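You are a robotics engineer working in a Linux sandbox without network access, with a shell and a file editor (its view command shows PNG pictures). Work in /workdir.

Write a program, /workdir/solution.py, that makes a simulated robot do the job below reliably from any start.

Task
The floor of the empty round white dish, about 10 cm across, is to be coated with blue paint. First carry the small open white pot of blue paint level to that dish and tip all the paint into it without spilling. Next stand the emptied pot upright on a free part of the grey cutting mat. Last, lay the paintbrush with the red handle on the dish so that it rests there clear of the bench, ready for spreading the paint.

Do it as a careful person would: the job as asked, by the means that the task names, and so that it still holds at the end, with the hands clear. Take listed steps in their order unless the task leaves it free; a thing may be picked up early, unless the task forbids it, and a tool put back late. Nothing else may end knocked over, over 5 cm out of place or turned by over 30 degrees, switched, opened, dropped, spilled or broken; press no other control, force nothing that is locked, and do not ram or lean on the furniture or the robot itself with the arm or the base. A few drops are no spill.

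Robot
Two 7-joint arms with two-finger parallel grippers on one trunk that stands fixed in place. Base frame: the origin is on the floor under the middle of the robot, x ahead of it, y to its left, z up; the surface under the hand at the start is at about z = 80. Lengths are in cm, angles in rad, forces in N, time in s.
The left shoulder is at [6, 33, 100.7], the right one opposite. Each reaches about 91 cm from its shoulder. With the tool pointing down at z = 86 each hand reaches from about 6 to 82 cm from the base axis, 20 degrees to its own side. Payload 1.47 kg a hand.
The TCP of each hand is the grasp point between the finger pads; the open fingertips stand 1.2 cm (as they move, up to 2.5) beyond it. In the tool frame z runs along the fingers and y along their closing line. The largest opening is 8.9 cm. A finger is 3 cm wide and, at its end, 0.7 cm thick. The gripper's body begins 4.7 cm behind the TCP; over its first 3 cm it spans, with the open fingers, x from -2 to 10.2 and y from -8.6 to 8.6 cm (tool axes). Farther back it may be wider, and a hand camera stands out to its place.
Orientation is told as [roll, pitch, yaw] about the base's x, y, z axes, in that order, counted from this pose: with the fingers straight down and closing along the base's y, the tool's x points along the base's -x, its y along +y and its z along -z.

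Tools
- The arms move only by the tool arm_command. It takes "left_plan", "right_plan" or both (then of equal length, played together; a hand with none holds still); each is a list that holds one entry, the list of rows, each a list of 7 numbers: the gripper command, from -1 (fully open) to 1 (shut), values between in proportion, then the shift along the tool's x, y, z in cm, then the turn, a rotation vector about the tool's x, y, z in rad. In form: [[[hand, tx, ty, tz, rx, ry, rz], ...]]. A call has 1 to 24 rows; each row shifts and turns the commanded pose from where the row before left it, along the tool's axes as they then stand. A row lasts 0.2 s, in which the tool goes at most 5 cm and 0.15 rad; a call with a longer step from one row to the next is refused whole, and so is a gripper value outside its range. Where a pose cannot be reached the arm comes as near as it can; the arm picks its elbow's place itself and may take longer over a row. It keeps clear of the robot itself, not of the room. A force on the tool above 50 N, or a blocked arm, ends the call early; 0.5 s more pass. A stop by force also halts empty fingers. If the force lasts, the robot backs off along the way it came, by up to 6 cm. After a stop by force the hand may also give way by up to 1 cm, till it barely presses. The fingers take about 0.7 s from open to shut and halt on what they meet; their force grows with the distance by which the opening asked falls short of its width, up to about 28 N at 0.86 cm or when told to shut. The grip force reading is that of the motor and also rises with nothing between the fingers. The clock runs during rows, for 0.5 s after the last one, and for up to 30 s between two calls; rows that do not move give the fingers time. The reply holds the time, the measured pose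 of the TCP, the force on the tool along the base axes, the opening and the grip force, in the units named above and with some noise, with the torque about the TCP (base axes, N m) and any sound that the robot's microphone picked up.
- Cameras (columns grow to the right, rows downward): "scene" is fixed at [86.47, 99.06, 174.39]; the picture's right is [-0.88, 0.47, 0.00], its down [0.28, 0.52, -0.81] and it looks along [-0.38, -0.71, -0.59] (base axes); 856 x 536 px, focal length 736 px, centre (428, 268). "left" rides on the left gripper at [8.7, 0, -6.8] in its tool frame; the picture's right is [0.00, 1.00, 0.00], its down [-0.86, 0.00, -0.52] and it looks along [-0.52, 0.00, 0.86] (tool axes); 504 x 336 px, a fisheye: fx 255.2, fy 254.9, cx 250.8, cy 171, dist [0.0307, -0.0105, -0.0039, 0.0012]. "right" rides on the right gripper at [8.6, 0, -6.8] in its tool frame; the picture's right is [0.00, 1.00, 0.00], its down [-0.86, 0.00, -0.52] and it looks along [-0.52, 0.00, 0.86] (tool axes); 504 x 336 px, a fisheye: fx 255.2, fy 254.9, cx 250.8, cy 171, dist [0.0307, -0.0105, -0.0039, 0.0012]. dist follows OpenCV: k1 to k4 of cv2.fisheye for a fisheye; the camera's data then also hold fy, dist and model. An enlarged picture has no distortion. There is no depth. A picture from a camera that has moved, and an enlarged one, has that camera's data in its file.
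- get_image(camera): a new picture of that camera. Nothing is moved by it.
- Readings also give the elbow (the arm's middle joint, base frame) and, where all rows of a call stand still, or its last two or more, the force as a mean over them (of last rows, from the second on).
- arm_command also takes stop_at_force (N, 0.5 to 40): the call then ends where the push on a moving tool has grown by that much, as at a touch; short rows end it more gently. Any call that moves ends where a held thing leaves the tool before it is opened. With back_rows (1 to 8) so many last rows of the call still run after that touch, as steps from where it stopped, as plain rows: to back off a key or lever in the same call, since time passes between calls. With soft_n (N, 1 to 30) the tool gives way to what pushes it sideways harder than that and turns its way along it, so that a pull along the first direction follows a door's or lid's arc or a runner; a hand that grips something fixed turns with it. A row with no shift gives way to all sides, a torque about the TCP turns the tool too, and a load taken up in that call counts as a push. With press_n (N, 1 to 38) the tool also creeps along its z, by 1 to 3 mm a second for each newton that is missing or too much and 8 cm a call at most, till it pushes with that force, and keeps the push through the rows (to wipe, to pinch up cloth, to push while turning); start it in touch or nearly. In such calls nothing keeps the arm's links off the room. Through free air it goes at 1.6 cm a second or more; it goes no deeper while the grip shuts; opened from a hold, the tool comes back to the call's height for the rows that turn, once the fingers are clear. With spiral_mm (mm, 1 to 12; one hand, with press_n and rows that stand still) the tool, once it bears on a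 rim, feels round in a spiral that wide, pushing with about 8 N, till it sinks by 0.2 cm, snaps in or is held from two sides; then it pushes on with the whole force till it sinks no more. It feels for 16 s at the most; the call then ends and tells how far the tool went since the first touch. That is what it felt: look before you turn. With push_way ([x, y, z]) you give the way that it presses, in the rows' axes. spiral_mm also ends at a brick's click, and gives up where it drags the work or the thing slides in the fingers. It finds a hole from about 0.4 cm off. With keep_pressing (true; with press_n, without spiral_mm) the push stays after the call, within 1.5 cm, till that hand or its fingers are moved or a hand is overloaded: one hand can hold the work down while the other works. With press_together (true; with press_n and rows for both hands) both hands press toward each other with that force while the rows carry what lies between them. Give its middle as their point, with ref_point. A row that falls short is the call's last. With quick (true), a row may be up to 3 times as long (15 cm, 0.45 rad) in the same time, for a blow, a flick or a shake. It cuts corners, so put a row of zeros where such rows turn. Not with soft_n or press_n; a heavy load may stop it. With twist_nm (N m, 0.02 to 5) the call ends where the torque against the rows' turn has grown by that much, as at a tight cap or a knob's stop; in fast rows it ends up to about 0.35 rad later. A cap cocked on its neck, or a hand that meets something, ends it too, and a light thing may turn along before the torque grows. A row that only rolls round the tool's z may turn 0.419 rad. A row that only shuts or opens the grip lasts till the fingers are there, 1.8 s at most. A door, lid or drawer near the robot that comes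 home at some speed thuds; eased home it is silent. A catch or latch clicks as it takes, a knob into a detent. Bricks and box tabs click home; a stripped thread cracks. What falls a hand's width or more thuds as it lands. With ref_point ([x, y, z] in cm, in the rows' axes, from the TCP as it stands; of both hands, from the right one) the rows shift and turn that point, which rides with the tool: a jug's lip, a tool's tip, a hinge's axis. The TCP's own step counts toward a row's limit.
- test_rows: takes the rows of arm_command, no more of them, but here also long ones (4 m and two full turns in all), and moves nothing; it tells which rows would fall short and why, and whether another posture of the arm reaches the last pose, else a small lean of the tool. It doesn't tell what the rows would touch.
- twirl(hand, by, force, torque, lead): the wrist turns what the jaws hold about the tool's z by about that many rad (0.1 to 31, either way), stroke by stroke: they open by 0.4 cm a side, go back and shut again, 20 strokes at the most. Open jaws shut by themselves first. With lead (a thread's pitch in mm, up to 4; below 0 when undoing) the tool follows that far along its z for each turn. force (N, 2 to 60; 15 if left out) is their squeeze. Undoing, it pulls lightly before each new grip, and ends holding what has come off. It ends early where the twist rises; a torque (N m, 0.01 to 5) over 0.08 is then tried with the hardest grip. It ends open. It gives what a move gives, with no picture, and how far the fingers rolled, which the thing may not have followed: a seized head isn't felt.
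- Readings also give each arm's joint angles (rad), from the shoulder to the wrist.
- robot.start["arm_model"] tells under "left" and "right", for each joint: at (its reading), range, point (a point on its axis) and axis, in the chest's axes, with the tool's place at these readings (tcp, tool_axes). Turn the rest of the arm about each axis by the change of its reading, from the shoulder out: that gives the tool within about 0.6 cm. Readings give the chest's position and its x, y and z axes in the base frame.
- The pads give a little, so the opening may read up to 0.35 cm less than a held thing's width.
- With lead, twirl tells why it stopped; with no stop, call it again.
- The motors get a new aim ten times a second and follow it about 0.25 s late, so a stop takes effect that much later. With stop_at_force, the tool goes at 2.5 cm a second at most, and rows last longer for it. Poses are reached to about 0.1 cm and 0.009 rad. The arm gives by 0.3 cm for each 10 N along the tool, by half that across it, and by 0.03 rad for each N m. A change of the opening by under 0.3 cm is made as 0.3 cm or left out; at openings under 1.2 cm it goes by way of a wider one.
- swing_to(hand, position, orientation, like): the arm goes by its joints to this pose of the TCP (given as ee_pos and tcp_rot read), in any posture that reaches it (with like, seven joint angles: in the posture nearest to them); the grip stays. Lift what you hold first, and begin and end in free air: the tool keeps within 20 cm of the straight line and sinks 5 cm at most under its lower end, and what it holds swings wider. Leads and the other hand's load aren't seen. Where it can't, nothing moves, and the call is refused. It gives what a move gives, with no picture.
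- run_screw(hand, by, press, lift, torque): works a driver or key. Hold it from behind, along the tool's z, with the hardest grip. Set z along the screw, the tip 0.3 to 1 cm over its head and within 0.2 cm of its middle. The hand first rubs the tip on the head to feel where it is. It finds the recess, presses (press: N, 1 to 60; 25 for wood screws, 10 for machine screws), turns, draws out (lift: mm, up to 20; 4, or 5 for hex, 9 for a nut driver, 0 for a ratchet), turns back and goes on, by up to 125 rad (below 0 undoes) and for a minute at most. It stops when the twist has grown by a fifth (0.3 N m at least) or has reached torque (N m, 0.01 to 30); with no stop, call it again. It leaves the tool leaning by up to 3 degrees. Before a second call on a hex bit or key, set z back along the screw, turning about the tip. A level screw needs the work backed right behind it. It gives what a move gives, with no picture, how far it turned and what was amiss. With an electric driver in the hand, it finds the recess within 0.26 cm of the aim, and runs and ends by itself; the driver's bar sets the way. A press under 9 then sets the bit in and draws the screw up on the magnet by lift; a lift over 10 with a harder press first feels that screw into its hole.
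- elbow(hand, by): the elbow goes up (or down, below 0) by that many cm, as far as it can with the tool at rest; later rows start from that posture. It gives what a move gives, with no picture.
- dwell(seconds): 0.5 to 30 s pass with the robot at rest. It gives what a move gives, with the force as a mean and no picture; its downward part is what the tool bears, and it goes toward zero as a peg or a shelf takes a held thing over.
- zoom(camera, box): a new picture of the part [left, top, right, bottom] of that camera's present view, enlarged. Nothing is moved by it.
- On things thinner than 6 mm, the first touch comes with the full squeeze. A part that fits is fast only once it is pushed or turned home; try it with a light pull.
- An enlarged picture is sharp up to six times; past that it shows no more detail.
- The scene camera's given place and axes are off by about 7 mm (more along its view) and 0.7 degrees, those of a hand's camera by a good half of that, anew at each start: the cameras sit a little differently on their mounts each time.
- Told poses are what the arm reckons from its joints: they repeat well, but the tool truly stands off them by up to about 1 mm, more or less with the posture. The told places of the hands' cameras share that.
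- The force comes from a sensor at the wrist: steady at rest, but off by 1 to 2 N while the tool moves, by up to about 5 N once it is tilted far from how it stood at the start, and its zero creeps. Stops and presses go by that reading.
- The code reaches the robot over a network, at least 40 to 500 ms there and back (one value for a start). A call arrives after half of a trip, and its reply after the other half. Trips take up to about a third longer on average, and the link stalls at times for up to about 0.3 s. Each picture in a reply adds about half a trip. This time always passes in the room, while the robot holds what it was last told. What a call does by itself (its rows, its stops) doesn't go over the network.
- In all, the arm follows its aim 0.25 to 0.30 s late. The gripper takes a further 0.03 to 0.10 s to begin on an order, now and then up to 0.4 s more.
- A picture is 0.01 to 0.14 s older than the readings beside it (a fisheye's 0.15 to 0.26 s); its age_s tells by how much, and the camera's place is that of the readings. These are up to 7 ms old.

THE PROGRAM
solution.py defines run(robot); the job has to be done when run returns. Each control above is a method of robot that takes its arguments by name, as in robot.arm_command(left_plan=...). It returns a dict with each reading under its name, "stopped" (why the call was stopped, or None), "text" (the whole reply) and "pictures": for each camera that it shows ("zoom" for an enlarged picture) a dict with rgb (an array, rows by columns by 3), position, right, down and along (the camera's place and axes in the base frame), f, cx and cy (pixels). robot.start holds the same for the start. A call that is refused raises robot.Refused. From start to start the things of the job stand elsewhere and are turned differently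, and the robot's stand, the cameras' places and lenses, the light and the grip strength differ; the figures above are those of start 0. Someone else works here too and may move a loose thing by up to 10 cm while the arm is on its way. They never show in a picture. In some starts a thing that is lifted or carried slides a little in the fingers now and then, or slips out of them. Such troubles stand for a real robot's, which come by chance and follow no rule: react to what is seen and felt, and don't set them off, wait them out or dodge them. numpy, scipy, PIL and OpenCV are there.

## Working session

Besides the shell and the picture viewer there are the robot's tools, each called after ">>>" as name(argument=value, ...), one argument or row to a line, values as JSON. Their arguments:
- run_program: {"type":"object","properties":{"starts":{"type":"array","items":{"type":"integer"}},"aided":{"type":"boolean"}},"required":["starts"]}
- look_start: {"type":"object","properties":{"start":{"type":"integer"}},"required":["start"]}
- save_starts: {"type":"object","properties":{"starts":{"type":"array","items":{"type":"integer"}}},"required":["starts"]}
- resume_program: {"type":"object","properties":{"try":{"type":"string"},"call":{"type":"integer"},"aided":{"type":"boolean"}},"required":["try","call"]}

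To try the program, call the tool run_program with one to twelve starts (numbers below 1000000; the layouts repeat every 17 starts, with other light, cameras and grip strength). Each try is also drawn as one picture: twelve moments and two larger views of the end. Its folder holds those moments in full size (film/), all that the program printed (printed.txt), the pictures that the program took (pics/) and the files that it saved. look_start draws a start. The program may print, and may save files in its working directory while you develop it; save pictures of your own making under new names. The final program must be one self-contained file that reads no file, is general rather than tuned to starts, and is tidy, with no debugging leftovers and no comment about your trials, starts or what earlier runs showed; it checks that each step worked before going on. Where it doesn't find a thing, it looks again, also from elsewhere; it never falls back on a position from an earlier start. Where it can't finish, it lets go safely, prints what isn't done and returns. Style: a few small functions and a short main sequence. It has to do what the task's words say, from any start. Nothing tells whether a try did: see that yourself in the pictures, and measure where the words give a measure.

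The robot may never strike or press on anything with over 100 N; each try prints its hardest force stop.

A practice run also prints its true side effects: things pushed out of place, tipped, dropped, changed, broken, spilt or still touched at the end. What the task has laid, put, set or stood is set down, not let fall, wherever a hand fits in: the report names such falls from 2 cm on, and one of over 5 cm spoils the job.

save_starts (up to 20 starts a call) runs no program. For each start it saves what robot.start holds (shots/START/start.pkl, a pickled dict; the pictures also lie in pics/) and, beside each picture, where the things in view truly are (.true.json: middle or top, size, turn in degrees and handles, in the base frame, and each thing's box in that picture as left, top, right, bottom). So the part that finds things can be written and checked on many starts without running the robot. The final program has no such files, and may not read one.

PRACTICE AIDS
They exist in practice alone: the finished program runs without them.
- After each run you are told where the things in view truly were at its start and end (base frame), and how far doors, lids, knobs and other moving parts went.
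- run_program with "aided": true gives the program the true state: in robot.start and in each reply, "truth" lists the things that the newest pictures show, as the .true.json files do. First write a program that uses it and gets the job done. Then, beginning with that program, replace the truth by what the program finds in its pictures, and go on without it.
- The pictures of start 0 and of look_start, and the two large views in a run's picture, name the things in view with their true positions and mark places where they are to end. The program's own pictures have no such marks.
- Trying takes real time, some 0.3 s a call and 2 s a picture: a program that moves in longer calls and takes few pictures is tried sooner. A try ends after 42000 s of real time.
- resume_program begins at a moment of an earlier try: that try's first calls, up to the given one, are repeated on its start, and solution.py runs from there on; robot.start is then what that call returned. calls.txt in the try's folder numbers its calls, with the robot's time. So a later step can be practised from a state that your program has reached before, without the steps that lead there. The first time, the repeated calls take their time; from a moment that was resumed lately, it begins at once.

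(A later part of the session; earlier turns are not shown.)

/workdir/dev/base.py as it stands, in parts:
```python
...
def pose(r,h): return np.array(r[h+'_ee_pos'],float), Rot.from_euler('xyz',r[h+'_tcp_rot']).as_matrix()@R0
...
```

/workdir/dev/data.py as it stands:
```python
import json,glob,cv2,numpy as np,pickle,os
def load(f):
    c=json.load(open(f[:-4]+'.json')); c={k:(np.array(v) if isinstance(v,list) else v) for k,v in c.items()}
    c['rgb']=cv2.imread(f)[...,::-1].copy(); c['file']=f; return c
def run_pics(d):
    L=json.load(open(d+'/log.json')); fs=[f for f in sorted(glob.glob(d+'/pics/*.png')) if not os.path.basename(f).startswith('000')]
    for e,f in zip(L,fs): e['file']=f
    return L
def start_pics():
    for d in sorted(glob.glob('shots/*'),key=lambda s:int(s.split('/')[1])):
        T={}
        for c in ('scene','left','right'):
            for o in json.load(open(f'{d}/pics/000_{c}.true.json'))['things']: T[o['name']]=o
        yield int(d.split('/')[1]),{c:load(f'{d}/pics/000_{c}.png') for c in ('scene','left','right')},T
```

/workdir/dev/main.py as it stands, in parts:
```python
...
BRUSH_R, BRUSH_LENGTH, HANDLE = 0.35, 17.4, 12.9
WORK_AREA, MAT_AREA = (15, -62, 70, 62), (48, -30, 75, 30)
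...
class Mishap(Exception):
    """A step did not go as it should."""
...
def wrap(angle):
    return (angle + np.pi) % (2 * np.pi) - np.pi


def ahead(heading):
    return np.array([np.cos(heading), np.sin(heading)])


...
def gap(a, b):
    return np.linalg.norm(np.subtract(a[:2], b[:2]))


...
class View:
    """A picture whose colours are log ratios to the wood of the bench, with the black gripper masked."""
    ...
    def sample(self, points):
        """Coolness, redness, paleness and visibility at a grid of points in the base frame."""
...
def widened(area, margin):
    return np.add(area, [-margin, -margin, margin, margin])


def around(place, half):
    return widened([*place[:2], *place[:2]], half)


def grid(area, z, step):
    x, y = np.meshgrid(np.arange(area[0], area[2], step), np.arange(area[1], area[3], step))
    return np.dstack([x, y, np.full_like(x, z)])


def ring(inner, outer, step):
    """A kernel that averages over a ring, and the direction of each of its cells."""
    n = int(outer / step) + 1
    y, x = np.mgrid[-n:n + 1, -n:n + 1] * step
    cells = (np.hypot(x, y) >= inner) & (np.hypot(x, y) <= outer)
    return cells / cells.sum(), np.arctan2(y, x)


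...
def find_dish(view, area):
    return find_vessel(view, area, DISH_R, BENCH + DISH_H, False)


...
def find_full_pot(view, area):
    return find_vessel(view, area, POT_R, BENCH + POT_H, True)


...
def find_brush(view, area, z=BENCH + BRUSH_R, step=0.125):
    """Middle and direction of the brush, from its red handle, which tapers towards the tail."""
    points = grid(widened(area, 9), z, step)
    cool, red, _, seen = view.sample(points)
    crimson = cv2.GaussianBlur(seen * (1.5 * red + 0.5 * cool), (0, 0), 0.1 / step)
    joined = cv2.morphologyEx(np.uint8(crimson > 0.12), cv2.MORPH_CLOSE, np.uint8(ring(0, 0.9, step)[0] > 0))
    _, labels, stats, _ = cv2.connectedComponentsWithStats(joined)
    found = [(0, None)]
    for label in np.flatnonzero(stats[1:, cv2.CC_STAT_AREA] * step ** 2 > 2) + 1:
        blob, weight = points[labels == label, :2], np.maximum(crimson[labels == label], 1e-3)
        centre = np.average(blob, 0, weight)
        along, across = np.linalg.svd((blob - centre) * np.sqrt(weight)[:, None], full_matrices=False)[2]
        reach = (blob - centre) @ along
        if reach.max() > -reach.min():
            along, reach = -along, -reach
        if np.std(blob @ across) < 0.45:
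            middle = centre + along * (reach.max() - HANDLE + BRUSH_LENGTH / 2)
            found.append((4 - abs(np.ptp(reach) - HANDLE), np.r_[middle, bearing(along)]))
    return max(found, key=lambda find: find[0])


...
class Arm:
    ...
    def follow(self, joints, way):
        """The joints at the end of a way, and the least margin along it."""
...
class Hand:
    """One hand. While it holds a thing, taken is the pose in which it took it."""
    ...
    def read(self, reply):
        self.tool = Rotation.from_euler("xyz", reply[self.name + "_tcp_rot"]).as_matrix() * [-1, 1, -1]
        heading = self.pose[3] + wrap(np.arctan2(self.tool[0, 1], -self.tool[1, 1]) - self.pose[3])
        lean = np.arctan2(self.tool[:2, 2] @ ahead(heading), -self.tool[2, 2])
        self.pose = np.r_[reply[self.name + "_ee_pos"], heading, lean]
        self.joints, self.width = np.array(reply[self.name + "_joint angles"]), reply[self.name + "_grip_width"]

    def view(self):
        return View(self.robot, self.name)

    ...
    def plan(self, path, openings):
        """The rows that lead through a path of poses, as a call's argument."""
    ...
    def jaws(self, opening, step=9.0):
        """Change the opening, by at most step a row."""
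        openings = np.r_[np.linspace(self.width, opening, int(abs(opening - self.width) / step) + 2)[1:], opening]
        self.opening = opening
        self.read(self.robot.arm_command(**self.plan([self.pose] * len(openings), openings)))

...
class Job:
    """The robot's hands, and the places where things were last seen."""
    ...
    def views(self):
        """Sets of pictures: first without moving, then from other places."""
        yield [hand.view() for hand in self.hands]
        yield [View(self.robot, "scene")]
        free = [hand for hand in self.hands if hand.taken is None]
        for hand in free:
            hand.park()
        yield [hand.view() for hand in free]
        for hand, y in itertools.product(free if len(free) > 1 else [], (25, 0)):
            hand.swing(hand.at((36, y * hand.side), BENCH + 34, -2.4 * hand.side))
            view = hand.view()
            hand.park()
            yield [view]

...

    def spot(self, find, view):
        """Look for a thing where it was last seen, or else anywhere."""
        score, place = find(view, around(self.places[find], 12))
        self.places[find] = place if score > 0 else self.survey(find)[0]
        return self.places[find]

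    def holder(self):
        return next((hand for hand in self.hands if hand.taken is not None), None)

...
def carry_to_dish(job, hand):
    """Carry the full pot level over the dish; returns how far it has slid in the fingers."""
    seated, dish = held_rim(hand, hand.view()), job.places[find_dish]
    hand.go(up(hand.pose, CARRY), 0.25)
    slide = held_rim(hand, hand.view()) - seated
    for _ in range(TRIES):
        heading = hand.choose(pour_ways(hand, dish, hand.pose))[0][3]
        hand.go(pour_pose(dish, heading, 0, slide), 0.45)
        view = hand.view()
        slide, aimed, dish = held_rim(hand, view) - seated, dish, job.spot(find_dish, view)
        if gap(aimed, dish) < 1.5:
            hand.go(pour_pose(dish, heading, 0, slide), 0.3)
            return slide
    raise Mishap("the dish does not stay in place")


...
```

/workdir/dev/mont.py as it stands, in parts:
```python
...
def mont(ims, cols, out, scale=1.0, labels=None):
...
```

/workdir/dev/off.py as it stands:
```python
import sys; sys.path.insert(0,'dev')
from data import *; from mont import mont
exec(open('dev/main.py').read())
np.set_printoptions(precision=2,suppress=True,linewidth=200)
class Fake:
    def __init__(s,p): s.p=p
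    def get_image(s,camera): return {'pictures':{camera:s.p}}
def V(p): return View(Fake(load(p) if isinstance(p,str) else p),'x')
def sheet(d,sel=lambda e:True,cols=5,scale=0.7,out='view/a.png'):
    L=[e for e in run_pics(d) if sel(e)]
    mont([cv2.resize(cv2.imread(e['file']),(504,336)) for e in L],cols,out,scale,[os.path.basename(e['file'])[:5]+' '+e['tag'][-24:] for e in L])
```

>>> run_program(
  starts=[5,10,11,12,13,14,15,16],
  aided=true,
)

```text
start 5: the program ran to its end; ended at 197 s after 101 calls; force stops 0; side effects: none; picture: runs/010_start5/film.png
truly, at the start (base frame, cm): blue paint pot middle [34.9, -11.9, 82.0], turned -43.0 degrees; white dish middle [33.9, 20.7, 81.2], turned -36.0 degrees; cutting mat top [69.0, 0.0, 80.2], turned -90.0 degrees; red paintbrush middle [38.3, 40.9, 80.3], turned -14.0 degrees
truly, at the end (base frame, cm): blue paint pot middle [61.3, -15.0, 82.2], turned 32.0 degrees; white dish middle [33.9, 20.7, 81.2], turned -36.0 degrees; cutting mat top [69.0, 0.0, 80.2], turned -90.0 degrees; red paintbrush middle [33.8, 20.2, 82.7], turned -52.0 degrees
truly, parts that move: tweezers leg turns from 4 (shut) to 0 (open) degrees: 4.2 at the start, 4.2 to 4.2 on the way, 4.2 at the end
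  held pot 35.4 pour_paint/carry_to_dish [-0.7  0.   0.4] 0
  stop 38.9 pour_paint/carry_to_dish stopped in row 9 (left hand): the held thing left the tool; the comman
pour_paint: the thing slipped out of the fingers
  MOVED blue paint pot 45.4 pour_paint/survey [34.6, -11.7, 82.0] [34.7, -12.4, 82.0] 0
  held ush 180.1 lay_brush [0.3 0.1 2.1] 1
Done.

start 10: the program ran to its end; ended at 128 s after 71 calls; force stops 0; side effects: none; picture: runs/010_start10/film.png
truly, at the start (base frame, cm): blue paint pot middle [32.4, -20.2, 82.0], turned -101.0 degrees; white dish middle [46.9, -7.6, 81.2], turned 0.0 degrees; cutting mat top [69.0, -5.0, 80.2], turned -90.0 degrees; red paintbrush middle [44.7, 26.0, 80.3], turned -112.0 degrees
truly, at the end (base frame, cm): blue paint pot middle [60.9, -21.5, 82.2], turned -64.0 degrees; white dish middle [46.9, -7.6, 81.2], turned 0.0 degrees; cutting mat top [69.0, -5.0, 80.2], turned -90.0 degrees; red paintbrush middle [47.0, -7.3, 82.8], turned -145.0 degrees
truly, parts that move: tweezers leg turns from 4 (shut) to 0 (open) degrees: 4.2 at the start, 4.2 to 4.2 on the way, 4.2 at the end; holder arm turns from -100 (shut) to 100 (open) degrees: 0 at the start, 0 to 0 on the way, 0 at the end
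  held pot 26.2 pour_paint/carry_to_dish [-0.7  0.   0.5] 0
  held ush 113.3 lay_brush [-0.6  0.   2.2] 1
Done.

start 11: the program ran to its end; ended at 152 s after 77 calls; force stops 0; side effects: none; picture: runs/010_start11/film.png
truly, at the start (base frame, cm): blue paint pot middle [48.5, -36.9, 82.0], turned 161.0 degrees; white dish middle [32.1, -14.8, 81.2], turned 20.0 degrees; cutting mat top [69.0, 0.0, 80.2], turned -90.0 degrees; red paintbrush middle [45.3, 1.7, 80.3], turned 97.0 degrees; steel rule middle [68.5, -10.0, 80.2], turned -90.0 degrees; model torpedo middle [72.2, 3.2, 80.6], turned -77.0 degrees; model torpedo middle [75.0, -2.3, 80.6], turned -165.0 degrees
truly, at the end (base frame, cm): blue paint pot middle [61.4, -16.7, 82.2], turned 148.0 degrees; white dish middle [32.1, -14.8, 81.2], turned 20.0 degrees; cutting mat top [69.0, 0.0, 80.2], turned -90.0 degrees; red paintbrush middle [31.9, -15.5, 82.8], turned 73.0 degrees
truly, parts that move: airbrush power button slides from 0 (shut) to 2 (open) mm: -0 at the start, -0 to -0 on the way, -0 at the end; airbrush trigger slides from 0 (shut) to 4 (open) mm: -0 at the start, -0 to -0 on the way, -0 at the end; tweezers leg turns from 4 (shut) to 0 (open) degrees: 4.2 at the start, 4.2 to 4.2 on the way, 4.2 at the end
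  held pot 29.4 pour_paint/carry_to_dish [-0.9  0.   0.1] 0
  held ush 133.1 lay_brush [ 0.8 -0.   2.1] 1
Done.

start 12: the program ran to its end; ended at 161 s after 87 calls; force stops 0; side effects: none; picture: runs/010_start12/film.png
truly, at the start (base frame, cm): blue paint pot middle [31.7, 5.9, 82.0], turned -8.0 degrees; white dish middle [32.1, 21.7, 81.2], turned -155.0 degrees; cutting mat top [69.0, 5.0, 80.2], turned -90.0 degrees; red paintbrush middle [43.4, 47.7, 80.3], turned -103.0 degrees; mixer power button middle [72.3, 63.2, 84.2], slid to -0.0 (shut 0.0, open 0.2); mixer cup top [77.5, 65.0, 88.0], turned -90.0 degrees
truly, at the end (base frame, cm): blue paint pot middle [61.4, -11.9, 82.2], turned 31.0 degrees; white dish middle [32.1, 21.7, 81.2], turned -156.0 degrees; cutting mat top [69.0, 5.0, 80.2], turned -90.0 degrees; red paintbrush middle [32.4, 22.0, 82.8], turned -148.0 degrees
truly, parts that move: mixer power button slides from 0 (shut) to 2 (open) mm: -0 at the start, -0 to -0 on the way, -0 at the end; tweezers leg turns from 4 (shut) to 0 (open) degrees: 4.2 at the start, 4.2 to 4.2 on the way, 4.2 at the end; airbrush trigger slides from 0 (shut) to 4 (open) mm: -0 at the start, -0 to -0 on the way, -0 at the end
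  held pot 32.7 pour_paint/carry_to_dish [-0.8 -0.   0.3] 0
  held pot 69.5 pour_paint [-1.2 -0.   0.2] 10
lay_brush: the thing is not where it was seen
  held ush 141.7 lay_brush [-0.  -0.   2.2] 1
Done.

start 13: the program ran to its end; ended at 210 s after 134 calls; force stops 0; side effects: none; picture: runs/010_start13/film.png
truly, at the start (base frame, cm): blue paint pot middle [46.7, -8.8, 82.0], turned 39.0 degrees; white dish middle [30.5, -14.6, 81.2], turned -54.0 degrees; cutting mat top [69.0, 5.0, 80.2], turned -90.0 degrees; red paintbrush middle [40.9, 28.9, 80.3], turned -22.0 degrees; lilac tape piece middle [66.2, -23.1, 80.7], its own corners [[64.0, -21.4, 81.3], [64.1, -25.0, 81.2], [68.6, -24.8, 80.6], [68.4, -21.2, 80.6]], 100% lying open
truly, at the end (base frame, cm): blue paint pot middle [61.2, 19.0, 82.2], turned -4.0 degrees; white dish middle [30.5, -14.6, 81.2], turned -54.0 degrees; cutting mat top [69.0, 5.0, 80.2], turned -90.0 degrees; red paintbrush middle [30.3, -14.9, 82.7], turned -78.0 degrees
truly, parts that move: tweezers leg turns from 4 (shut) to 0 (open) degrees: 4.2 at the start, 4.2 to 4.2 on the way, 4.2 at the end; airbrush trigger slides from 0 (shut) to 4 (open) mm: -0 at the start, -0 to -0 on the way, -0 at the end; holder arm turns from -100 (shut) to 100 (open) degrees: 0 at the start, 0 to 0 on the way, 0 at the end; holder clip turns from 0 (shut) to 26 (open) degrees: -0 at the start, -0 to -0 on the way, -0 at the end
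  held pot 25.0 pour_paint/carry_to_dish [-0.8 -0.1  0.3] 0
  stop 27.7 pour_paint/carry_to_dish stopped in row 9 (right hand): the held thing left the tool; the comma
pour_paint: the thing slipped out of the fingers
pour_paint: not found: dish
  held pot 112.8 pour_paint/carry_to_dish [-1.2  0.   0.3] 3
  held ush 195.0 lay_brush [0.5 0.  2.2] 1
Done.

start 14: the program ran to its end; ended at 156 s after 76 calls; force stops 0; side effects: none; picture: runs/010_start14/film.png
truly, at the start (base frame, cm): blue paint pot middle [43.3, -38.8, 82.0], turned -147.0 degrees; white dish middle [32.9, -11.6, 81.2], turned -107.0 degrees; cutting mat top [64.0, 0.0, 80.2], turned -90.0 degrees; red paintbrush middle [45.2, 38.0, 80.3], turned -2.0 degrees; lilac tape piece middle [61.2, -28.1, 80.7], its own corners [[59.0, -26.4, 81.3], [59.1, -30.0, 81.2], [63.6, -29.8, 80.6], [63.4, -26.2, 80.6]], 100% lying open
truly, at the end (base frame, cm): blue paint pot middle [55.9, -16.0, 82.2], turned -155.0 degrees; white dish middle [32.9, -11.6, 81.2], turned -107.0 degrees; cutting mat top [64.0, 0.0, 80.2], turned -90.0 degrees; red paintbrush middle [32.6, -11.4, 82.8], turned -68.0 degrees; airbrush trigger middle [71.0, -45.8, 94.3], slid to -0.0 (shut 0.0, open 0.4); lilac tape piece middle [61.1, -37.8, 80.7], its own corners [[58.9, -36.1, 81.3], [59.0, -39.7, 81.3], [63.5, -39.5, 80.6], [63.3, -35.9, 80.6]], 100% lying open; mixer power button middle [67.3, 58.2, 84.2], slid to -0.0 (shut 0.0, open 0.2)
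truly, parts that move: mixer power button slides from 0 (shut) to 2 (open) mm: -0 at the start, -0 to -0 on the way, -0 at the end; tweezers leg turns from 4 (shut) to 0 (open) degrees: 4.2 at the start, 4.2 to 4.2 on the way, 4.2 at the end; airbrush power button slides from 0 (shut) to 2 (open) mm: -0 at the start, -0 to -0 on the way, -0 at the end; airbrush trigger slides from 0 (shut) to 4 (open) mm: -0 at the start, -0 to -0 on the way, -0 at the end; holder arm turns from -100 (shut) to 100 (open) degrees: 0 at the start, 0 to 0 on the way, 0 at the end
  held pot 29.7 pour_paint/carry_to_dish [-0.5  0.2  0.7] 0
  held ush 138.8 lay_brush [-0.2  0.   2.2] 1
Done.

start 15: the program ran to its end; ended at 147 s after 74 calls; force stops 0; side effects: none; picture: runs/010_start15/film.png
truly, at the start (base frame, cm): blue paint pot middle [42.3, 4.1, 82.0], turned -163.0 degrees; white dish middle [43.6, 24.7, 81.2], turned -82.0 degrees; cutting mat top [69.0, 5.0, 80.2], turned -90.0 degrees; red paintbrush middle [39.0, 47.0, 80.3], turned 151.0 degrees
truly, at the end (base frame, cm): blue paint pot middle [60.6, -9.9, 82.2], turned 167.0 degrees; white dish middle [43.6, 24.7, 81.2], turned -82.0 degrees; cutting mat top [69.0, 5.0, 80.2], turned -90.0 degrees; red paintbrush middle [43.5, 25.0, 82.7], turned 116.0 degrees
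truly, parts that move: tweezers leg turns from 4 (shut) to 0 (open) degrees: 4.2 at the start, 4.2 to 4.2 on the way, 4.2 at the end; holder arm turns from -100 (shut) to 100 (open) degrees: 0 at the start, 0 to 0 on the way, 0 at the end; airbrush power button slides from 0 (shut) to 2 (open) mm: -0 at the start, -0 to -0 on the way, -0 at the end; mixer power button slides from 0 (shut) to 2 (open) mm: -0 at the start, -0 to -0 on the way, -0 at the end
  held pot 31.5 pour_paint/carry_to_dish [-0.9 -0.   0.2] 0
  refused swing_to lay_brush/take_brush/send/swing it found no way there; nothing moved
  held ush 127.5 lay_brush [-0.   0.1  2.1] 1
Done.

start 16: the program ran to its end; ended at 136 s after 71 calls; force stops 0; side effects: none; picture: runs/010_start16/film.png
truly, at the start (base frame, cm): blue paint pot middle [38.3, -17.7, 82.0], turned -167.0 degrees; white dish middle [40.5, 0.1, 81.2], turned 131.0 degrees; cutting mat top [69.0, -5.0, 80.2], turned -90.0 degrees; red paintbrush middle [44.0, 16.9, 80.3], turned -36.0 degrees
truly, at the end (base frame, cm): blue paint pot middle [60.7, -21.8, 82.2], turned -135.0 degrees; white dish middle [40.5, 0.1, 81.2], turned 131.0 degrees; cutting mat top [69.0, -5.0, 80.2], turned -90.0 degrees; red paintbrush middle [40.2, 0.2, 82.8], turned -57.0 degrees
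truly, parts that move: tweezers leg turns from 4 (shut) to 0 (open) degrees: 4.2 at the start, 4.2 to 4.2 on the way, 4.2 at the end
  held pot 29.0 pour_paint/carry_to_dish [-0.7 -0.   0.5] 0
  held ush 119.4 lay_brush [-0.4 -0.   2.2] 1
Done.
```

```bash
cd /workdir && python3 - <<'E'
exec(open('dev/off.py').read())
L=[e for e in run_pics('runs/010_start13') if 27<e['clock']<95]
for e in L:
    v=V(e['file']); print(os.path.basename(e['file']),e['tag'][-20:],e['clock'],np.round(v.eye),'dish',find_dish(v,WORK_AREA),'pot',find_full_pot(v,WORK_AREA))
L1=[e for e in run_pics('runs/010_start12') if 'take_brush' in e['tag']][:6]
for e in L1: print(os.path.basename(e['file']),e['tag'][-20:],find_brush(V(e['file']),WORK_AREA))
L=L[:14]+L1
mont([cv2.resize(cv2.imread(e['file']),(504,336)) for e in L],5,'view/a.png',0.65,[os.path.basename(e['file'])[:5]+' '+e['tag'][-24:] for e in L])
E
```

```text
030_right.png pour_paint/survey 33.5 [ 47. -14. 108.] dish (np.float32(0.17798203), array([ 30.55, -14.33])) pot (np.float32(0.5207418), array([46.5 , -8.75]))
031_left.png pour_paint/survey 33.5 [ 31.  54. 121.] dish (np.float32(0.032884955), array([ 30.43, -15.08])) pot (np.float32(-0.19804028), array([46.38, -7.38]))
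039_right.png int/take_pot/home_in 42.3 [ 47.  -9. 108.] dish (np.float32(0.20482475), array([ 30.43, -14.33])) pot (np.float32(0.62038296), array([46.5 , -8.62]))
043_right.png int/take_pot/home_in 46.0 [47. -9. 99.] dish (np.float32(0.2152664), array([ 30.55, -14.45])) pot (np.float32(0.57422), array([46.5 , -8.62]))
047_right.png int/take_pot/home_in 50.0 [47. -9. 94.] dish (np.float32(0.18373698), array([ 30.55, -14.45])) pot (np.float32(0.64245015), array([46.5 , -8.62]))
052_right.png _paint/carry_to_dish 55.6 [47. -9. 94.] dish (np.float32(0.13747197), array([ 30.55, -14.33])) pot (np.float32(0.5651186), array([46.5 , -8.62]))
054_right.png _paint/carry_to_dish 58.2 [47. -9. 98.] dish (np.float32(0.21398753), array([ 30.55, -14.33])) pot (np.float32(0.16337818), array([46.5, -8.5]))
058_right.png _paint/carry_to_dish 62.3 [ 32. -17.  98.] dish (np.float32(-0.015773326), array([ 30.3 , -14.33])) pot (np.float32(0.091362834), array([ 31.75, -16.12]))
059_right.png spot/survey 62.3 [ 32. -17.  98.] dish (np.float32(-0.034728736), array([ 30.3 , -14.33])) pot (np.float32(0.09777206), array([ 31.75, -16.12]))
060_left.png spot/survey 62.3 [ 31.  54. 121.] dish (np.float32(-0.12504843), array([ 30.43, -15.2 ])) pot (np.float32(-0.40136856), array([ 32.12, -27.5 ]))
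061_scene.png _to_dish/spot/survey 62.3 [ 84. -50. 162.] dish (np.float32(-0.1565629), array([69.05,  3.05])) pot (np.float32(-0.42818466), array([56.62, 20.88]))
062_left.png spot/survey 62.3 [ 31.  54. 121.] dish (np.float32(-0.11823425), array([ 30.43, -15.2 ])) pot (np.float32(-0.3919119), array([ 32.25, -27.62]))
075_right.png pour_paint/survey 84.3 [ 49. -13. 109.] dish (np.float32(0.19258022), array([ 30.55, -14.45])) pot (np.float32(0.57073563), array([46.5 , -8.75]))
076_left.png pour_paint/survey 84.3 [ 31.  54. 121.] dish (np.float32(0.030134857), array([ 30.43, -15.08])) pot (np.float32(-0.21709399), array([46.62, -9.  ]))
084_right.png int/take_pot/home_in 92.7 [ 47.  -9. 108.] dish (np.float32(0.18535918), array([ 30.43, -14.45])) pot (np.float32(0.61014766), array([46.38, -8.62]))
056_right.png take_brush/survey (0, None)
057_left.png take_brush/survey (0, None)
058_scene.png sh/take_brush/survey (np.float64(3.3519563558194907), array([ 26.67, -44.18,  -1.58]))
069_right.png h/take_brush/home_in (0, None)
070_right.png take_brush/survey (0, None)
071_left.png take_brush/survey (np.float64(3.7768708354056493), array([43.85, 47.08, -1.79]))
```

View /workdir/view/a.png

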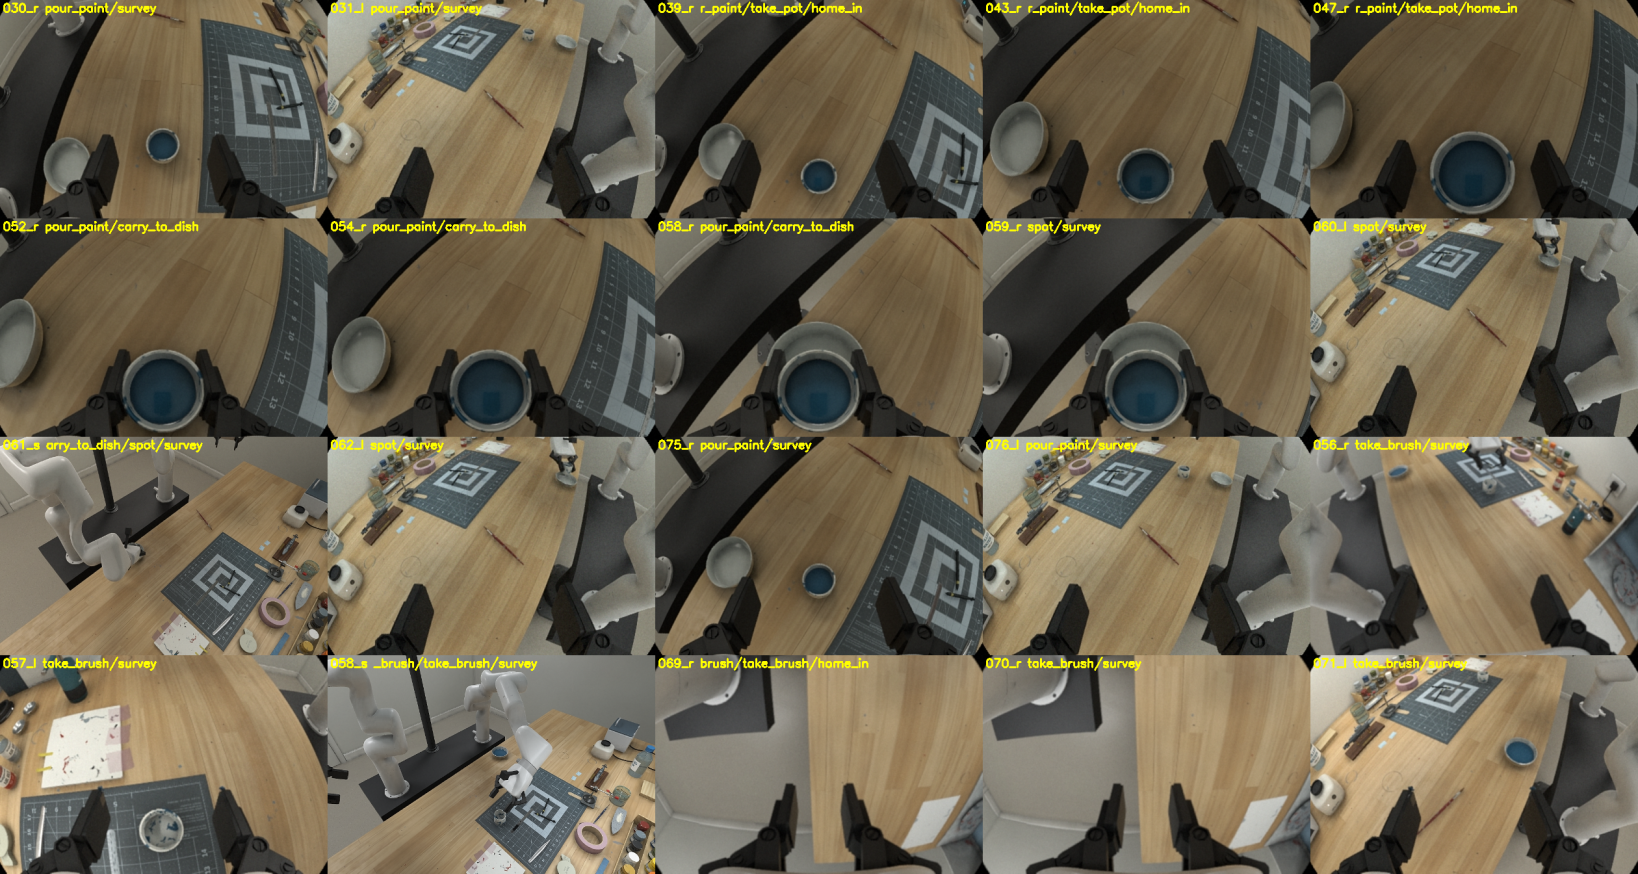

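```bash
cd /workdir && cat > dev/t_br.py <<'E'
exec(open('dev/off.py').read())
def cands(view,area,z=80.35,step=0.125):
    points = grid(widened(area, 9), z, step)
    cool, red, _, seen = view.sample(points)
    crimson = cv2.GaussianBlur(seen * (1.5 * red + 0.5 * cool), (0, 0), 0.1 / step)
    joined = cv2.morphologyEx(np.uint8(crimson > 0.12), cv2.MORPH_CLOSE, np.uint8(ring(0, 0.9, step)[0] > 0))
    _, labels, stats, _ = cv2.connectedComponentsWithStats(joined)
    for label in np.flatnonzero(stats[1:, cv2.CC_STAT_AREA] * step ** 2 > 2) + 1:
        blob, weight = points[labels == label, :2], np.maximum(crimson[labels == label], 1e-3)
        centre = np.average(blob, 0, weight)
        along, across = np.linalg.svd((blob - centre) * np.sqrt(weight)[:, None], full_matrices=False)[2]
        reach = (blob - centre) @ along
        if reach.max() > -reach.min(): along, reach = -along, -reach
        if np.std(blob @ across) < 0.45 and abs(np.ptp(reach)-HANDLE)<4:
            yield centre + along * (reach.max() - HANDLE + BRUSH_LENGTH / 2), along, np.ptp(reach), weight.mean(), np.std(blob@across)
S={}
for d in sorted(glob.glob('runs/009*')+glob.glob('runs/010*')):
    for e in run_pics(d):
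        if 'survey' in e['tag'] or 'take_brush' in e['tag']:
            b=e['all']['red paintbrush']
            for m,al,L,w,sd in cands(V(e['file']),WORK_AREA):
                err=m-b['centre'][:2]; u=ahead(np.radians(b['yaw']))
                k=('false' if np.linalg.norm(err)>7 else 'true')+(' scene' if e['cam']=='scene' else ' near' if 'home_in' in e['tag'] else ' far')
                S.setdefault(k,[]).append([L,w,sd,abs(err@u),abs(np.cross(np.r_[u,0],np.r_[err,0])[2]),al@u])
                if k[0]=='f': print(k,e['file'],m,L,w,sd)
for k,v in S.items():
    print(k,len(v)); print(np.percentile(v,[0,5,50,95,100],axis=0))
E
python3 dev/t_br.py
```

```text
false near runs/009_start8/pics/073_left.png [ 32.74 -62.14] 11.278076836412794 0.20513102 0.3651034488863038
false scene runs/010_start12/pics/058_scene.png [ 26.67 -44.18] 12.251956355819491 0.25316456 0.14645710860105196
true far 55
[[ 9.25  0.15  0.22  0.02  0.01  1.  ]
 [ 9.79  0.2   0.24  0.05  0.02  1.  ]
 [12.35  0.26  0.27  0.33  0.16  1.  ]
 [13.15  0.31  0.4   1.03  0.97  1.  ]
 [13.53  0.33  0.45  2.24  1.1   1.  ]]
true scene 5
[[ 9.82  0.21  0.25  0.72  0.15  1.  ]
 [10.22  0.22  0.25  0.72  0.28  1.  ]
 [12.78  0.31  0.26  0.82  0.84  1.  ]
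 [13.17  0.34  0.3   2.53  0.98  1.  ]
 [13.26  0.35  0.3   2.64  0.98  1.  ]]
true near 45
[[12.31  0.31  0.22  0.06  0.02  1.  ]
 [12.42  0.32  0.22  0.06  0.03  1.  ]
 [13.13  0.38  0.23  0.41  0.19  1.  ]
 [13.65  0.43  0.25  0.77  0.41  1.  ]
 [13.94  0.45  0.25  0.79  0.44  1.  ]]
false near 1
[[11.28  0.21  0.37 60.61 83.84  0.76]
 [11.28  0.21  0.37 60.61 83.84  0.76]
 [11.28  0.21  0.37 60.61 83.84  0.76]
 [11.28  0.21  0.37 60.61 83.84  0.76]
 [11.28  0.21  0.37 60.61 83.84  0.76]]
false scene 1
[[12.25  0.25  0.15 93.29  4.36  0.98]
 [12.25  0.25  0.15 93.29  4.36  0.98]
 [12.25  0.25  0.15 93.29  4.36  0.98]
 [12.25  0.25  0.15 93.29  4.36  0.98]
 [12.25  0.25  0.15 93.29  4.36  0.98]]
```

```bash
cd /workdir && python3 - <<'E'
s=open('dev/main.py').read()
def between(a,b,new):
    global s
    i=s.index(a); j=s.index(b,i); s=s[:i]+new+s[j:]
s=s.replace("if np.std(blob @ across) < 0.45:","if 0.18 < np.std(blob @ across) < 0.45:")
s=s.replace('''        yield [View(self.robot, "scene")]
''','')
s=s.replace('''        yield [hand.view() for hand in free]
''','''        yield [hand.view() for hand in free]
        yield [View(self.robot, "scene")]
''')
between('    def spot(self','    def holder','''    def follow(self, find, view):
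        """Look for a thing about where it was last seen, or else anywhere. Right there, a weak match will do."""
        score, place = find(view, around(self.places[find], 12))
        found = score > 0 or place is not None and score > -0.1 and gap(place, self.places[find]) < 1.5
        self.places[find] = place if found else self.survey(find)[0]
        return self.places[find]

''')
s=s.replace("job.spot(","job.follow(")
open('dev/main.py','w').write(s)
E
cat > dev/fault.py <<'E'

# ---- development fault injection ----
FAULTS=set(__FAULTS__)
_rng=np.random.default_rng()
def _shift(n=10):
    return n*ahead(_rng.uniform(0,6.28))
_survey=Job.survey
def survey(self,*f):
    r=_survey(self,*f)
    for k,find in (('pot',find_full_pot),('brush',find_brush),('dish2',find_painted_dish)):
        if k in FAULTS and find in f:
            FAULTS.discard(k); d=_shift(_rng.uniform(5,10)); r[f.index(find)][:2]+=d; print('  FAULT',k,d.round(1))
    return r
Job.survey=survey
_carry=carry_to_dish
def carry_to_dish(job,hand):
    if 'dish' in FAULTS:
        FAULTS.discard('dish'); d=_shift(_rng.uniform(5,10)); job.places[find_dish]=job.places[find_dish]+d; print('  FAULT dish',d.round(1))
    return _carry(job,hand)
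_play=Hand.play
def play(self,path,**kw):
    tag=[x.function for x in _inspect.stack(0)[1:4]]
    if self.taken is not None and not kw and gap(path[-1],self.pose)>6:
        for k,fn,lo,hi in (('dropfull','carry_to_dish',0.1,0.4),('dropempty','stand_pot',0.45,1),('dropbrush','lay_brush',0.6,1)):
            if k in FAULTS and fn in tag:
                FAULTS.discard(k); n=min(24,max(1,int(len(path)*_rng.uniform(lo,hi)))); part=list(path[:n]); part+=[part[-1]]*min(2,24-n)
                o=np.full(len(part),self.opening); o[max(0,len(part)-4):]=self.width+1.2
                self.read(self.robot.arm_command(**self.plan(part,o))); self.jaws(self.opening); print('  FAULT',k,self.pose.round(1)); self.taken=None
                raise Mishap('the thing slipped out of the fingers')
    return _play(self,path,**kw)
Hand.play=play
E
cat > dev/build.sh <<'E'
#!/bin/sh
cd /workdir
if [ "$1" = final ]; then cp dev/main.py solution.py; else cat dev/main.py dev/wrap.py > solution.py; fi
if [ "$1" = fault ]; then sed "s/__FAULTS__/'$2'.split()/" dev/fault.py >> solution.py; fi
python3 -c "import ast;ast.parse(open('solution.py').read())" && wc -l solution.py
E
dev/build.sh fault "pot dish brush dish2 dropempty dropbrush"
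```

```text
684 solution.py
```

>>> run_program(
  starts=[2,3,4,6,7,10],
  aided=true,
)

```text
start 2: the program ran to its end; ended at 241 s after 148 calls; force stops 0; side effects: none; picture: runs/011_start2/film.png
truly, at the start (base frame, cm): blue paint pot middle [47.0, -24.9, 82.0], turned 105.0 degrees; white dish middle [30.9, -11.9, 81.2], turned -138.0 degrees; cutting mat top [69.0, 0.0, 80.2], turned -90.0 degrees; red paintbrush middle [41.3, 16.2, 80.3], turned 77.0 degrees
truly, at the end (base frame, cm): blue paint pot middle [62.3, -13.2, 82.2], turned 99.0 degrees; white dish middle [30.9, -11.9, 81.2], turned -138.0 degrees; cutting mat top [69.0, 0.0, 80.2], turned -90.0 degrees; red paintbrush middle [30.8, -12.4, 82.8], turned 33.0 degrees
truly, parts that move: airbrush trigger slides from 0 (shut) to 4 (open) mm: -0 at the start, -0 to -0 on the way, -0 at the end; tweezers leg turns from 4 (shut) to 0 (open) degrees: 4.2 at the start, 4.2 to 4.2 on the way, 4.2 at the end; airbrush power button slides from 0 (shut) to 2 (open) mm: -0 at the start, -0 to -0 on the way, -0 at the end; holder arm turns from -100 (shut) to 100 (open) degrees: 0 at the start, 0 to 0 on the way, 0 at the end
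  FAULT pot [-3.4 -3.9]
pour_paint: the thing is not where it was seen
  FAULT dish [6.  6.8]
  held pot 40.3 pour_paint/carry_to_dish/carry_to_dish [-0.6 -0.   0.6] 0
  FAULT dropempty [ 47.2 -22.5  87.    1.6   1. ]
stand_pot: the thing slipped out of the fingers
  held pot 120.8 stand_pot [0.2 0.  3. ] 0
  FAULT brush [4.3 7. ]
  FAULT dish2 [ 7.4 -3.3]
lay_brush: the thing is not where it was seen
  FAULT dropbrush [32.2 -7.7 86.7 -2.3  0. ]
lay_brush: the thing slipped out of the fingers
  MOVED red paintbrush 195.3 survey/survey [41.3, 16.2, 80.3] [32.9, -2.7, 80.3] 45
  held ush 223.8 lay_brush [-0.   0.   2.2] 45
Done.

start 3: the program ran to its end; ended at 279 s after 151 calls; force stops 0; side effects: none; picture: runs/011_start3/film.png
truly, at the start (base frame, cm): blue paint pot middle [34.7, -3.3, 82.0], turned 68.0 degrees; white dish middle [36.6, 13.3, 81.2], turned 26.0 degrees; cutting mat top [74.0, 5.0, 80.2], turned -90.0 degrees; red paintbrush middle [42.5, 29.2, 80.3], turned 116.0 degrees
truly, at the end (base frame, cm): blue paint pot middle [65.7, -11.3, 82.2], turned 98.0 degrees; white dish middle [36.6, 13.3, 81.2], turned 26.0 degrees; cutting mat top [74.0, 5.0, 80.2], turned -90.0 degrees; red paintbrush middle [37.4, 13.1, 82.8], turned 110.0 degrees
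truly, parts that move: tweezers leg turns from 4 (shut) to 0 (open) degrees: 4.2 at the start, 4.2 to 4.2 on the way, 4.2 at the end; holder arm turns from -100 (shut) to 100 (open) degrees: 0 at the start, 0 to 0 on the way, 0 at the end; airbrush trigger slides from 0 (shut) to 4 (open) mm: -0 at the start, -0 to -0 on the way, -0 at the end
  FAULT pot [-2.9 -4.1]
pour_paint: the thing is not where it was seen
  FAULT dish [0.9 9.4]
  held pot 47.6 pour_paint/carry_to_dish/carry_to_dish [-0.6 -0.   0.5] 0
  FAULT dropempty [55.4  6.4 87.1 -1.5  1. ]
stand_pot: the thing slipped out of the fingers
  FAULT brush [-8.2 -1.5]
  FAULT dish2 [-7.7  4.1]
lay_brush: the thing is not where it was seen
  FAULT dropbrush [37.8 17.  86.6 -1.5 -0. ]
lay_brush: the thing slipped out of the fingers
  MOVED red paintbrush 218.6 survey/survey [42.5, 29.2, 80.3] [40.3, 20.4, 80.3] 45
  held ush 258.9 lay_brush [0.9 0.  2.1] 45
Done.

start 4: the program ran to its end; ended at 493 s after 315 calls; force stops 0; side effects: none; picture: runs/011_start4/film.png
truly, at the start (base frame, cm): blue paint pot middle [41.5, -10.1, 82.0], turned 36.0 degrees; white dish middle [31.4, 8.4, 81.2], turned -143.0 degrees; cutting mat top [69.0, 0.0, 80.2], turned -90.0 degrees; red paintbrush middle [51.3, 31.4, 80.3], turned 25.0 degrees; steel rule middle [68.5, -10.0, 80.2], turned -90.0 degrees
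truly, at the end (base frame, cm): blue paint pot middle [62.0, -18.2, 82.2], turned 47.0 degrees; white dish middle [31.5, 8.4, 81.2], turned -139.0 degrees; cutting mat top [69.0, 0.0, 80.2], turned -90.0 degrees; red paintbrush middle [28.8, 9.4, 82.8], turned -12.0 degrees
truly, parts that move: tweezers leg turns from 4 (shut) to 0 (open) degrees: 4.2 at the start, 4.2 to 4.2 on the way, 4.2 at the end; airbrush trigger slides from 0 (shut) to 4 (open) mm: -0 at the start, -0 to -0 on the way, -0 at the end; holder arm turns from -100 (shut) to 100 (open) degrees: 0 at the start, 0 to 0 on the way, 0 at the end; holder clip turns from 0 (shut) to 26 (open) degrees: -0 at the start, -0 to -0 on the way, -0 at the end; mixer power button slides from 0 (shut) to 2 (open) mm: -0 at the start, -0 to -0 on the way, -0 at the end
  FAULT pot [0.5 8. ]
pour_paint: the thing is not where it was seen
  FAULT dish [-2.7 -9.6]
  held pot 35.6 pour_paint/carry_to_dish/carry_to_dish [-0.8  0.1  0.2] 0
  stop 41.8 carry_to_dish/carry_to_dish stopped in row 13 (left hand): the held thing left the tool; the comma
pour_paint: the thing slipped out of the fingers
  stop 77.2 carry_to_dish/carry_to_dish stopped in row 9 (left hand): the held thing left the tool; the comman
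pour_paint: the thing slipped out of the fingers
  stop 108.8 carry_to_dish/carry_to_dish stopped in row 9 (left hand): the held thing left the tool; the comman
pour_paint: the thing slipped out of the fingers
  held pot 168.9 pour_paint [-0.9  0.  -1.2] 4
  FAULT dropempty [38.3 -2.9 87.1  0.8  1. ]
stand_pot: the thing slipped out of the fingers
  held pot 216.7 stand_pot [-0.8  0.   3. ] 0
  FAULT brush [ 7.3 -3.1]
  FAULT dish2 [-7.1  1.1]
lay_brush: the thing is not where it was seen
  FAULT dropbrush [32.5  9.2 86.7 -0.3 -0. ]
lay_brush: the thing slipped out of the fingers
  MOVED red paintbrush 288.7 survey/survey [51.3, 31.4, 80.3] [33.0, 10.4, 82.8] 1
  held ush 322.0 lay_brush [ 2.6 -0.1  2.2] 1
lay_brush: the brush does not lie across the dish
  held ush 362.4 lay_brush [ 2.3 -0.1  0.2] 1
lay_brush: nothing was felt under the hand
lay_brush: nothing was felt under the hand
lay_brush: nothing was felt under the hand
Not done: lay_brush

start 6: the program ran to its end; ended at 304 s after 179 calls; force stops 0; side effects: none; picture: runs/011_start6/film.png
truly, at the start (base frame, cm): blue paint pot middle [30.4, -25.1, 82.0], turned -98.0 degrees; white dish middle [40.6, 2.9, 81.2], turned -80.0 degrees; cutting mat top [69.0, -5.0, 80.2], turned -90.0 degrees; red paintbrush middle [51.5, 16.6, 80.3], turned -91.0 degrees
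truly, at the end (base frame, cm): blue paint pot middle [53.3, -2.0, 82.2], turned -45.0 degrees; white dish middle [40.6, 2.9, 81.2], turned -80.0 degrees; cutting mat top [69.0, -5.0, 80.2], turned -90.0 degrees; red paintbrush middle [51.5, 16.6, 80.3], turned -91.0 degrees
truly, parts that move: tweezers leg turns from 4 (shut) to 0 (open) degrees: 4.2 at the start, 4.2 to 4.2 on the way, 4.2 at the end; holder arm turns from -100 (shut) to 100 (open) degrees: 0 at the start, 0 to 0 on the way, 0 at the end
  FAULT pot [-5.9  4.8]
pour_paint: the thing is not where it was seen
  FAULT dish [-2.8 -8.3]
  held pot 53.1 pour_paint/carry_to_dish/carry_to_dish [-0.6  0.   0.7] 0
pour_paint: not found: dish
  FAULT dropempty [57.8 -4.6 86.9 -1.6  1. ]
stand_pot: the thing slipped out of the fingers
stand_pot: the thing is not where it was seen
stand_pot: the thing is not where it was seen
stand_pot: the thing is not where it was seen
stand_pot: the thing is not where it was seen
stand_pot: the thing is not where it was seen
Not done: stand_pot, lay_brush

start 7: the program ran to its end; ended at 264 s after 159 calls; force stops 0; side effects: none; picture: runs/011_start7/film.png
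truly, at the start (base frame, cm): blue paint pot middle [44.7, -19.7, 82.0], turned -166.0 degrees; white dish middle [32.1, -15.8, 81.2], turned -46.0 degrees; cutting mat top [69.0, -5.0, 80.2], turned -90.0 degrees; red paintbrush middle [45.7, 14.6, 80.3], turned 52.0 degrees
truly, at the end (base frame, cm): blue paint pot middle [62.3, -21.4, 82.2], turned 164.0 degrees; white dish middle [32.2, -16.2, 81.2], turned -47.0 degrees; cutting mat top [69.0, -5.0, 80.2], turned -90.0 degrees; red paintbrush middle [32.9, -15.7, 82.7], turned 17.0 degrees
truly, parts that move: tweezers leg turns from 4 (shut) to 0 (open) degrees: 4.2 at the start, 4.2 to 4.2 on the way, 4.2 at the end; airbrush power button slides from 0 (shut) to 2 (open) mm: -0 at the start, -0 to -0 on the way, -0 at the end; airbrush trigger slides from 0 (shut) to 4 (open) mm: -0 at the start, -0 to -0 on the way, -0 at the end; holder arm turns from -100 (shut) to 100 (open) degrees: 0 at the start, 0 to 0 on the way, 0 at the end
  FAULT pot [-2.1  7.6]
  test pour_paint/take_pot/send/can left hand would fall short: row 6 (row 6: the arm would meet the other arm; short by 0.8 cm and 0.175 rad; another posture of the 
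  test pour_paint/take_pot/send/can left hand would fall short: row 6 (row 6: the arm would meet the other arm; short by 0.9 cm and 0.209 rad; no clear posture reache
  test pour_paint/take_pot/send/can left hand would fall short: row 6 (row 6: the arm would meet the other arm; short by 0.8 cm and 0.192 rad; another posture of the 
  test pour_paint/take_pot/send/can left hand would fall short: row 2, 3, 4 (row 2: the arm would meet the other arm; short by 7.7 cm and 0.593 rad; another posture o
  test pour_paint/take_pot/send/can left hand would fall short: row 6 (row 6: the arm would meet the other arm; short by 1.6 cm and 0.384 rad; no clear posture reache
pour_paint: no hand can get there
  FAULT dish [-1.7 -8.7]
  held pot 62.8 pour_paint/carry_to_dish/carry_to_dish [-0.5 -0.1  0.6] 0
  FAULT dropempty [ 51.6 -30.4  87.    1.1   1. ]
stand_pot: the thing slipped out of the fingers
  held pot 145.5 stand_pot [-0.3  0.   2.9] 0
  FAULT brush [-8.1 -1.3]
  FAULT dish2 [3.5 7.6]
lay_brush: the thing is not where it was seen
  FAULT dropbrush [ 32.7 -15.5  86.7  -2.9  -0. ]
lay_brush: the thing slipped out of the fingers
  MOVED red paintbrush 217.4 survey/survey [45.7, 14.6, 80.3] [33.6, -13.5, 82.8] 1
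  held ush 246.3 lay_brush [0.4 0.  2.1] 1
Done.

start 10: the program ran to its end; ended at 325 s after 209 calls; force stops 0; side effects: decal dish was pushed out of place; something was spilt; picture: runs/011_start10/film.png
truly, at the start (base frame, cm): blue paint pot middle [32.4, -20.2, 82.0], turned -101.0 degrees; white dish middle [46.9, -7.6, 81.2], turned 0.0 degrees; cutting mat top [69.0, -5.0, 80.2], turned -90.0 degrees; red paintbrush middle [44.7, 26.0, 80.3], turned -112.0 degrees
truly, at the end (base frame, cm): blue paint pot middle [61.8, -37.9, 82.0], turned 63.0 degrees; white dish middle [54.6, -40.1, 81.2], turned -41.0 degrees; cutting mat top [69.0, -5.0, 80.2], turned -90.0 degrees; red paintbrush middle [57.5, -34.7, 80.5], turned -178.0 degrees
truly, parts that move: tweezers leg turns from 4 (shut) to 0 (open) degrees: 4.2 at the start, 4.2 to 4.2 on the way, 4.2 at the end; holder arm turns from -100 (shut) to 100 (open) degrees: 0 at the start, 0 to 0 on the way, 0 at the end; holder clip turns from 0 (shut) to 26 (open) degrees: -0 at the start, -0 to -0 on the way, -0 at the end; mixer power button slides from 0 (shut) to 2 (open) mm: -0 at the start, -0 to -0 on the way, -0 at the end; airbrush trigger slides from 0 (shut) to 4 (open) mm: -0 at the start, -0 to -0 on the way, -0 at the end; airbrush power button slides from 0 (shut) to 2 (open) mm: -0 at the start, -0 to -0 on the way, -0 at the end
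  FAULT pot [5.9 4.3]
pour_paint: the thing is not where it was seen
  FAULT dish [4.7 2.9]
  held pot 42.3 pour_paint/carry_to_dish/carry_to_dish [-0.6 -0.   0.4] 0
  FAULT dropempty [53.8 14.  87.1 -1.5  1. ]
stand_pot: the thing slipped out of the fingers
  FAULT brush [7.3 0.6]
  FAULT dish2 [ 2.  -5.6]
lay_brush: the thing is not where it was seen
  FAULT dropbrush [46.6 -6.  86.6 -2.5  0. ]
lay_brush: the thing slipped out of the fingers
  MOVED red paintbrush 202.5 survey/survey [44.7, 26.0, 80.3] [46.8, -3.5, 82.8] 1
lay_brush: the thing is not where it was seen
  MOVED white dish 241.9 lay_brush [46.9, -7.6, 81.2] [49.2, -10.5, 83.7] 17
  held ush 241.9 lay_brush [2.9 0.1 0.9] 46
  MOVED blue paint pot 250.1 lay_brush [61.8, -21.4, 82.2] [63.0, -26.5, 82.2] 0
  MOVED blue paint pot 252.2 lay_brush [63.0, -26.5, 82.2] [62.5, -32.5, 82.8] 26
  MOVED blue paint pot 262.9 lay_brush [62.5, -32.5, 82.8] [61.8, -37.9, 82.0] 0
lay_brush: the brush does not lie across the dish
lay_brush: the thing is not where it was seen
lay_brush: not found: brush
Not done: lay_brush
```

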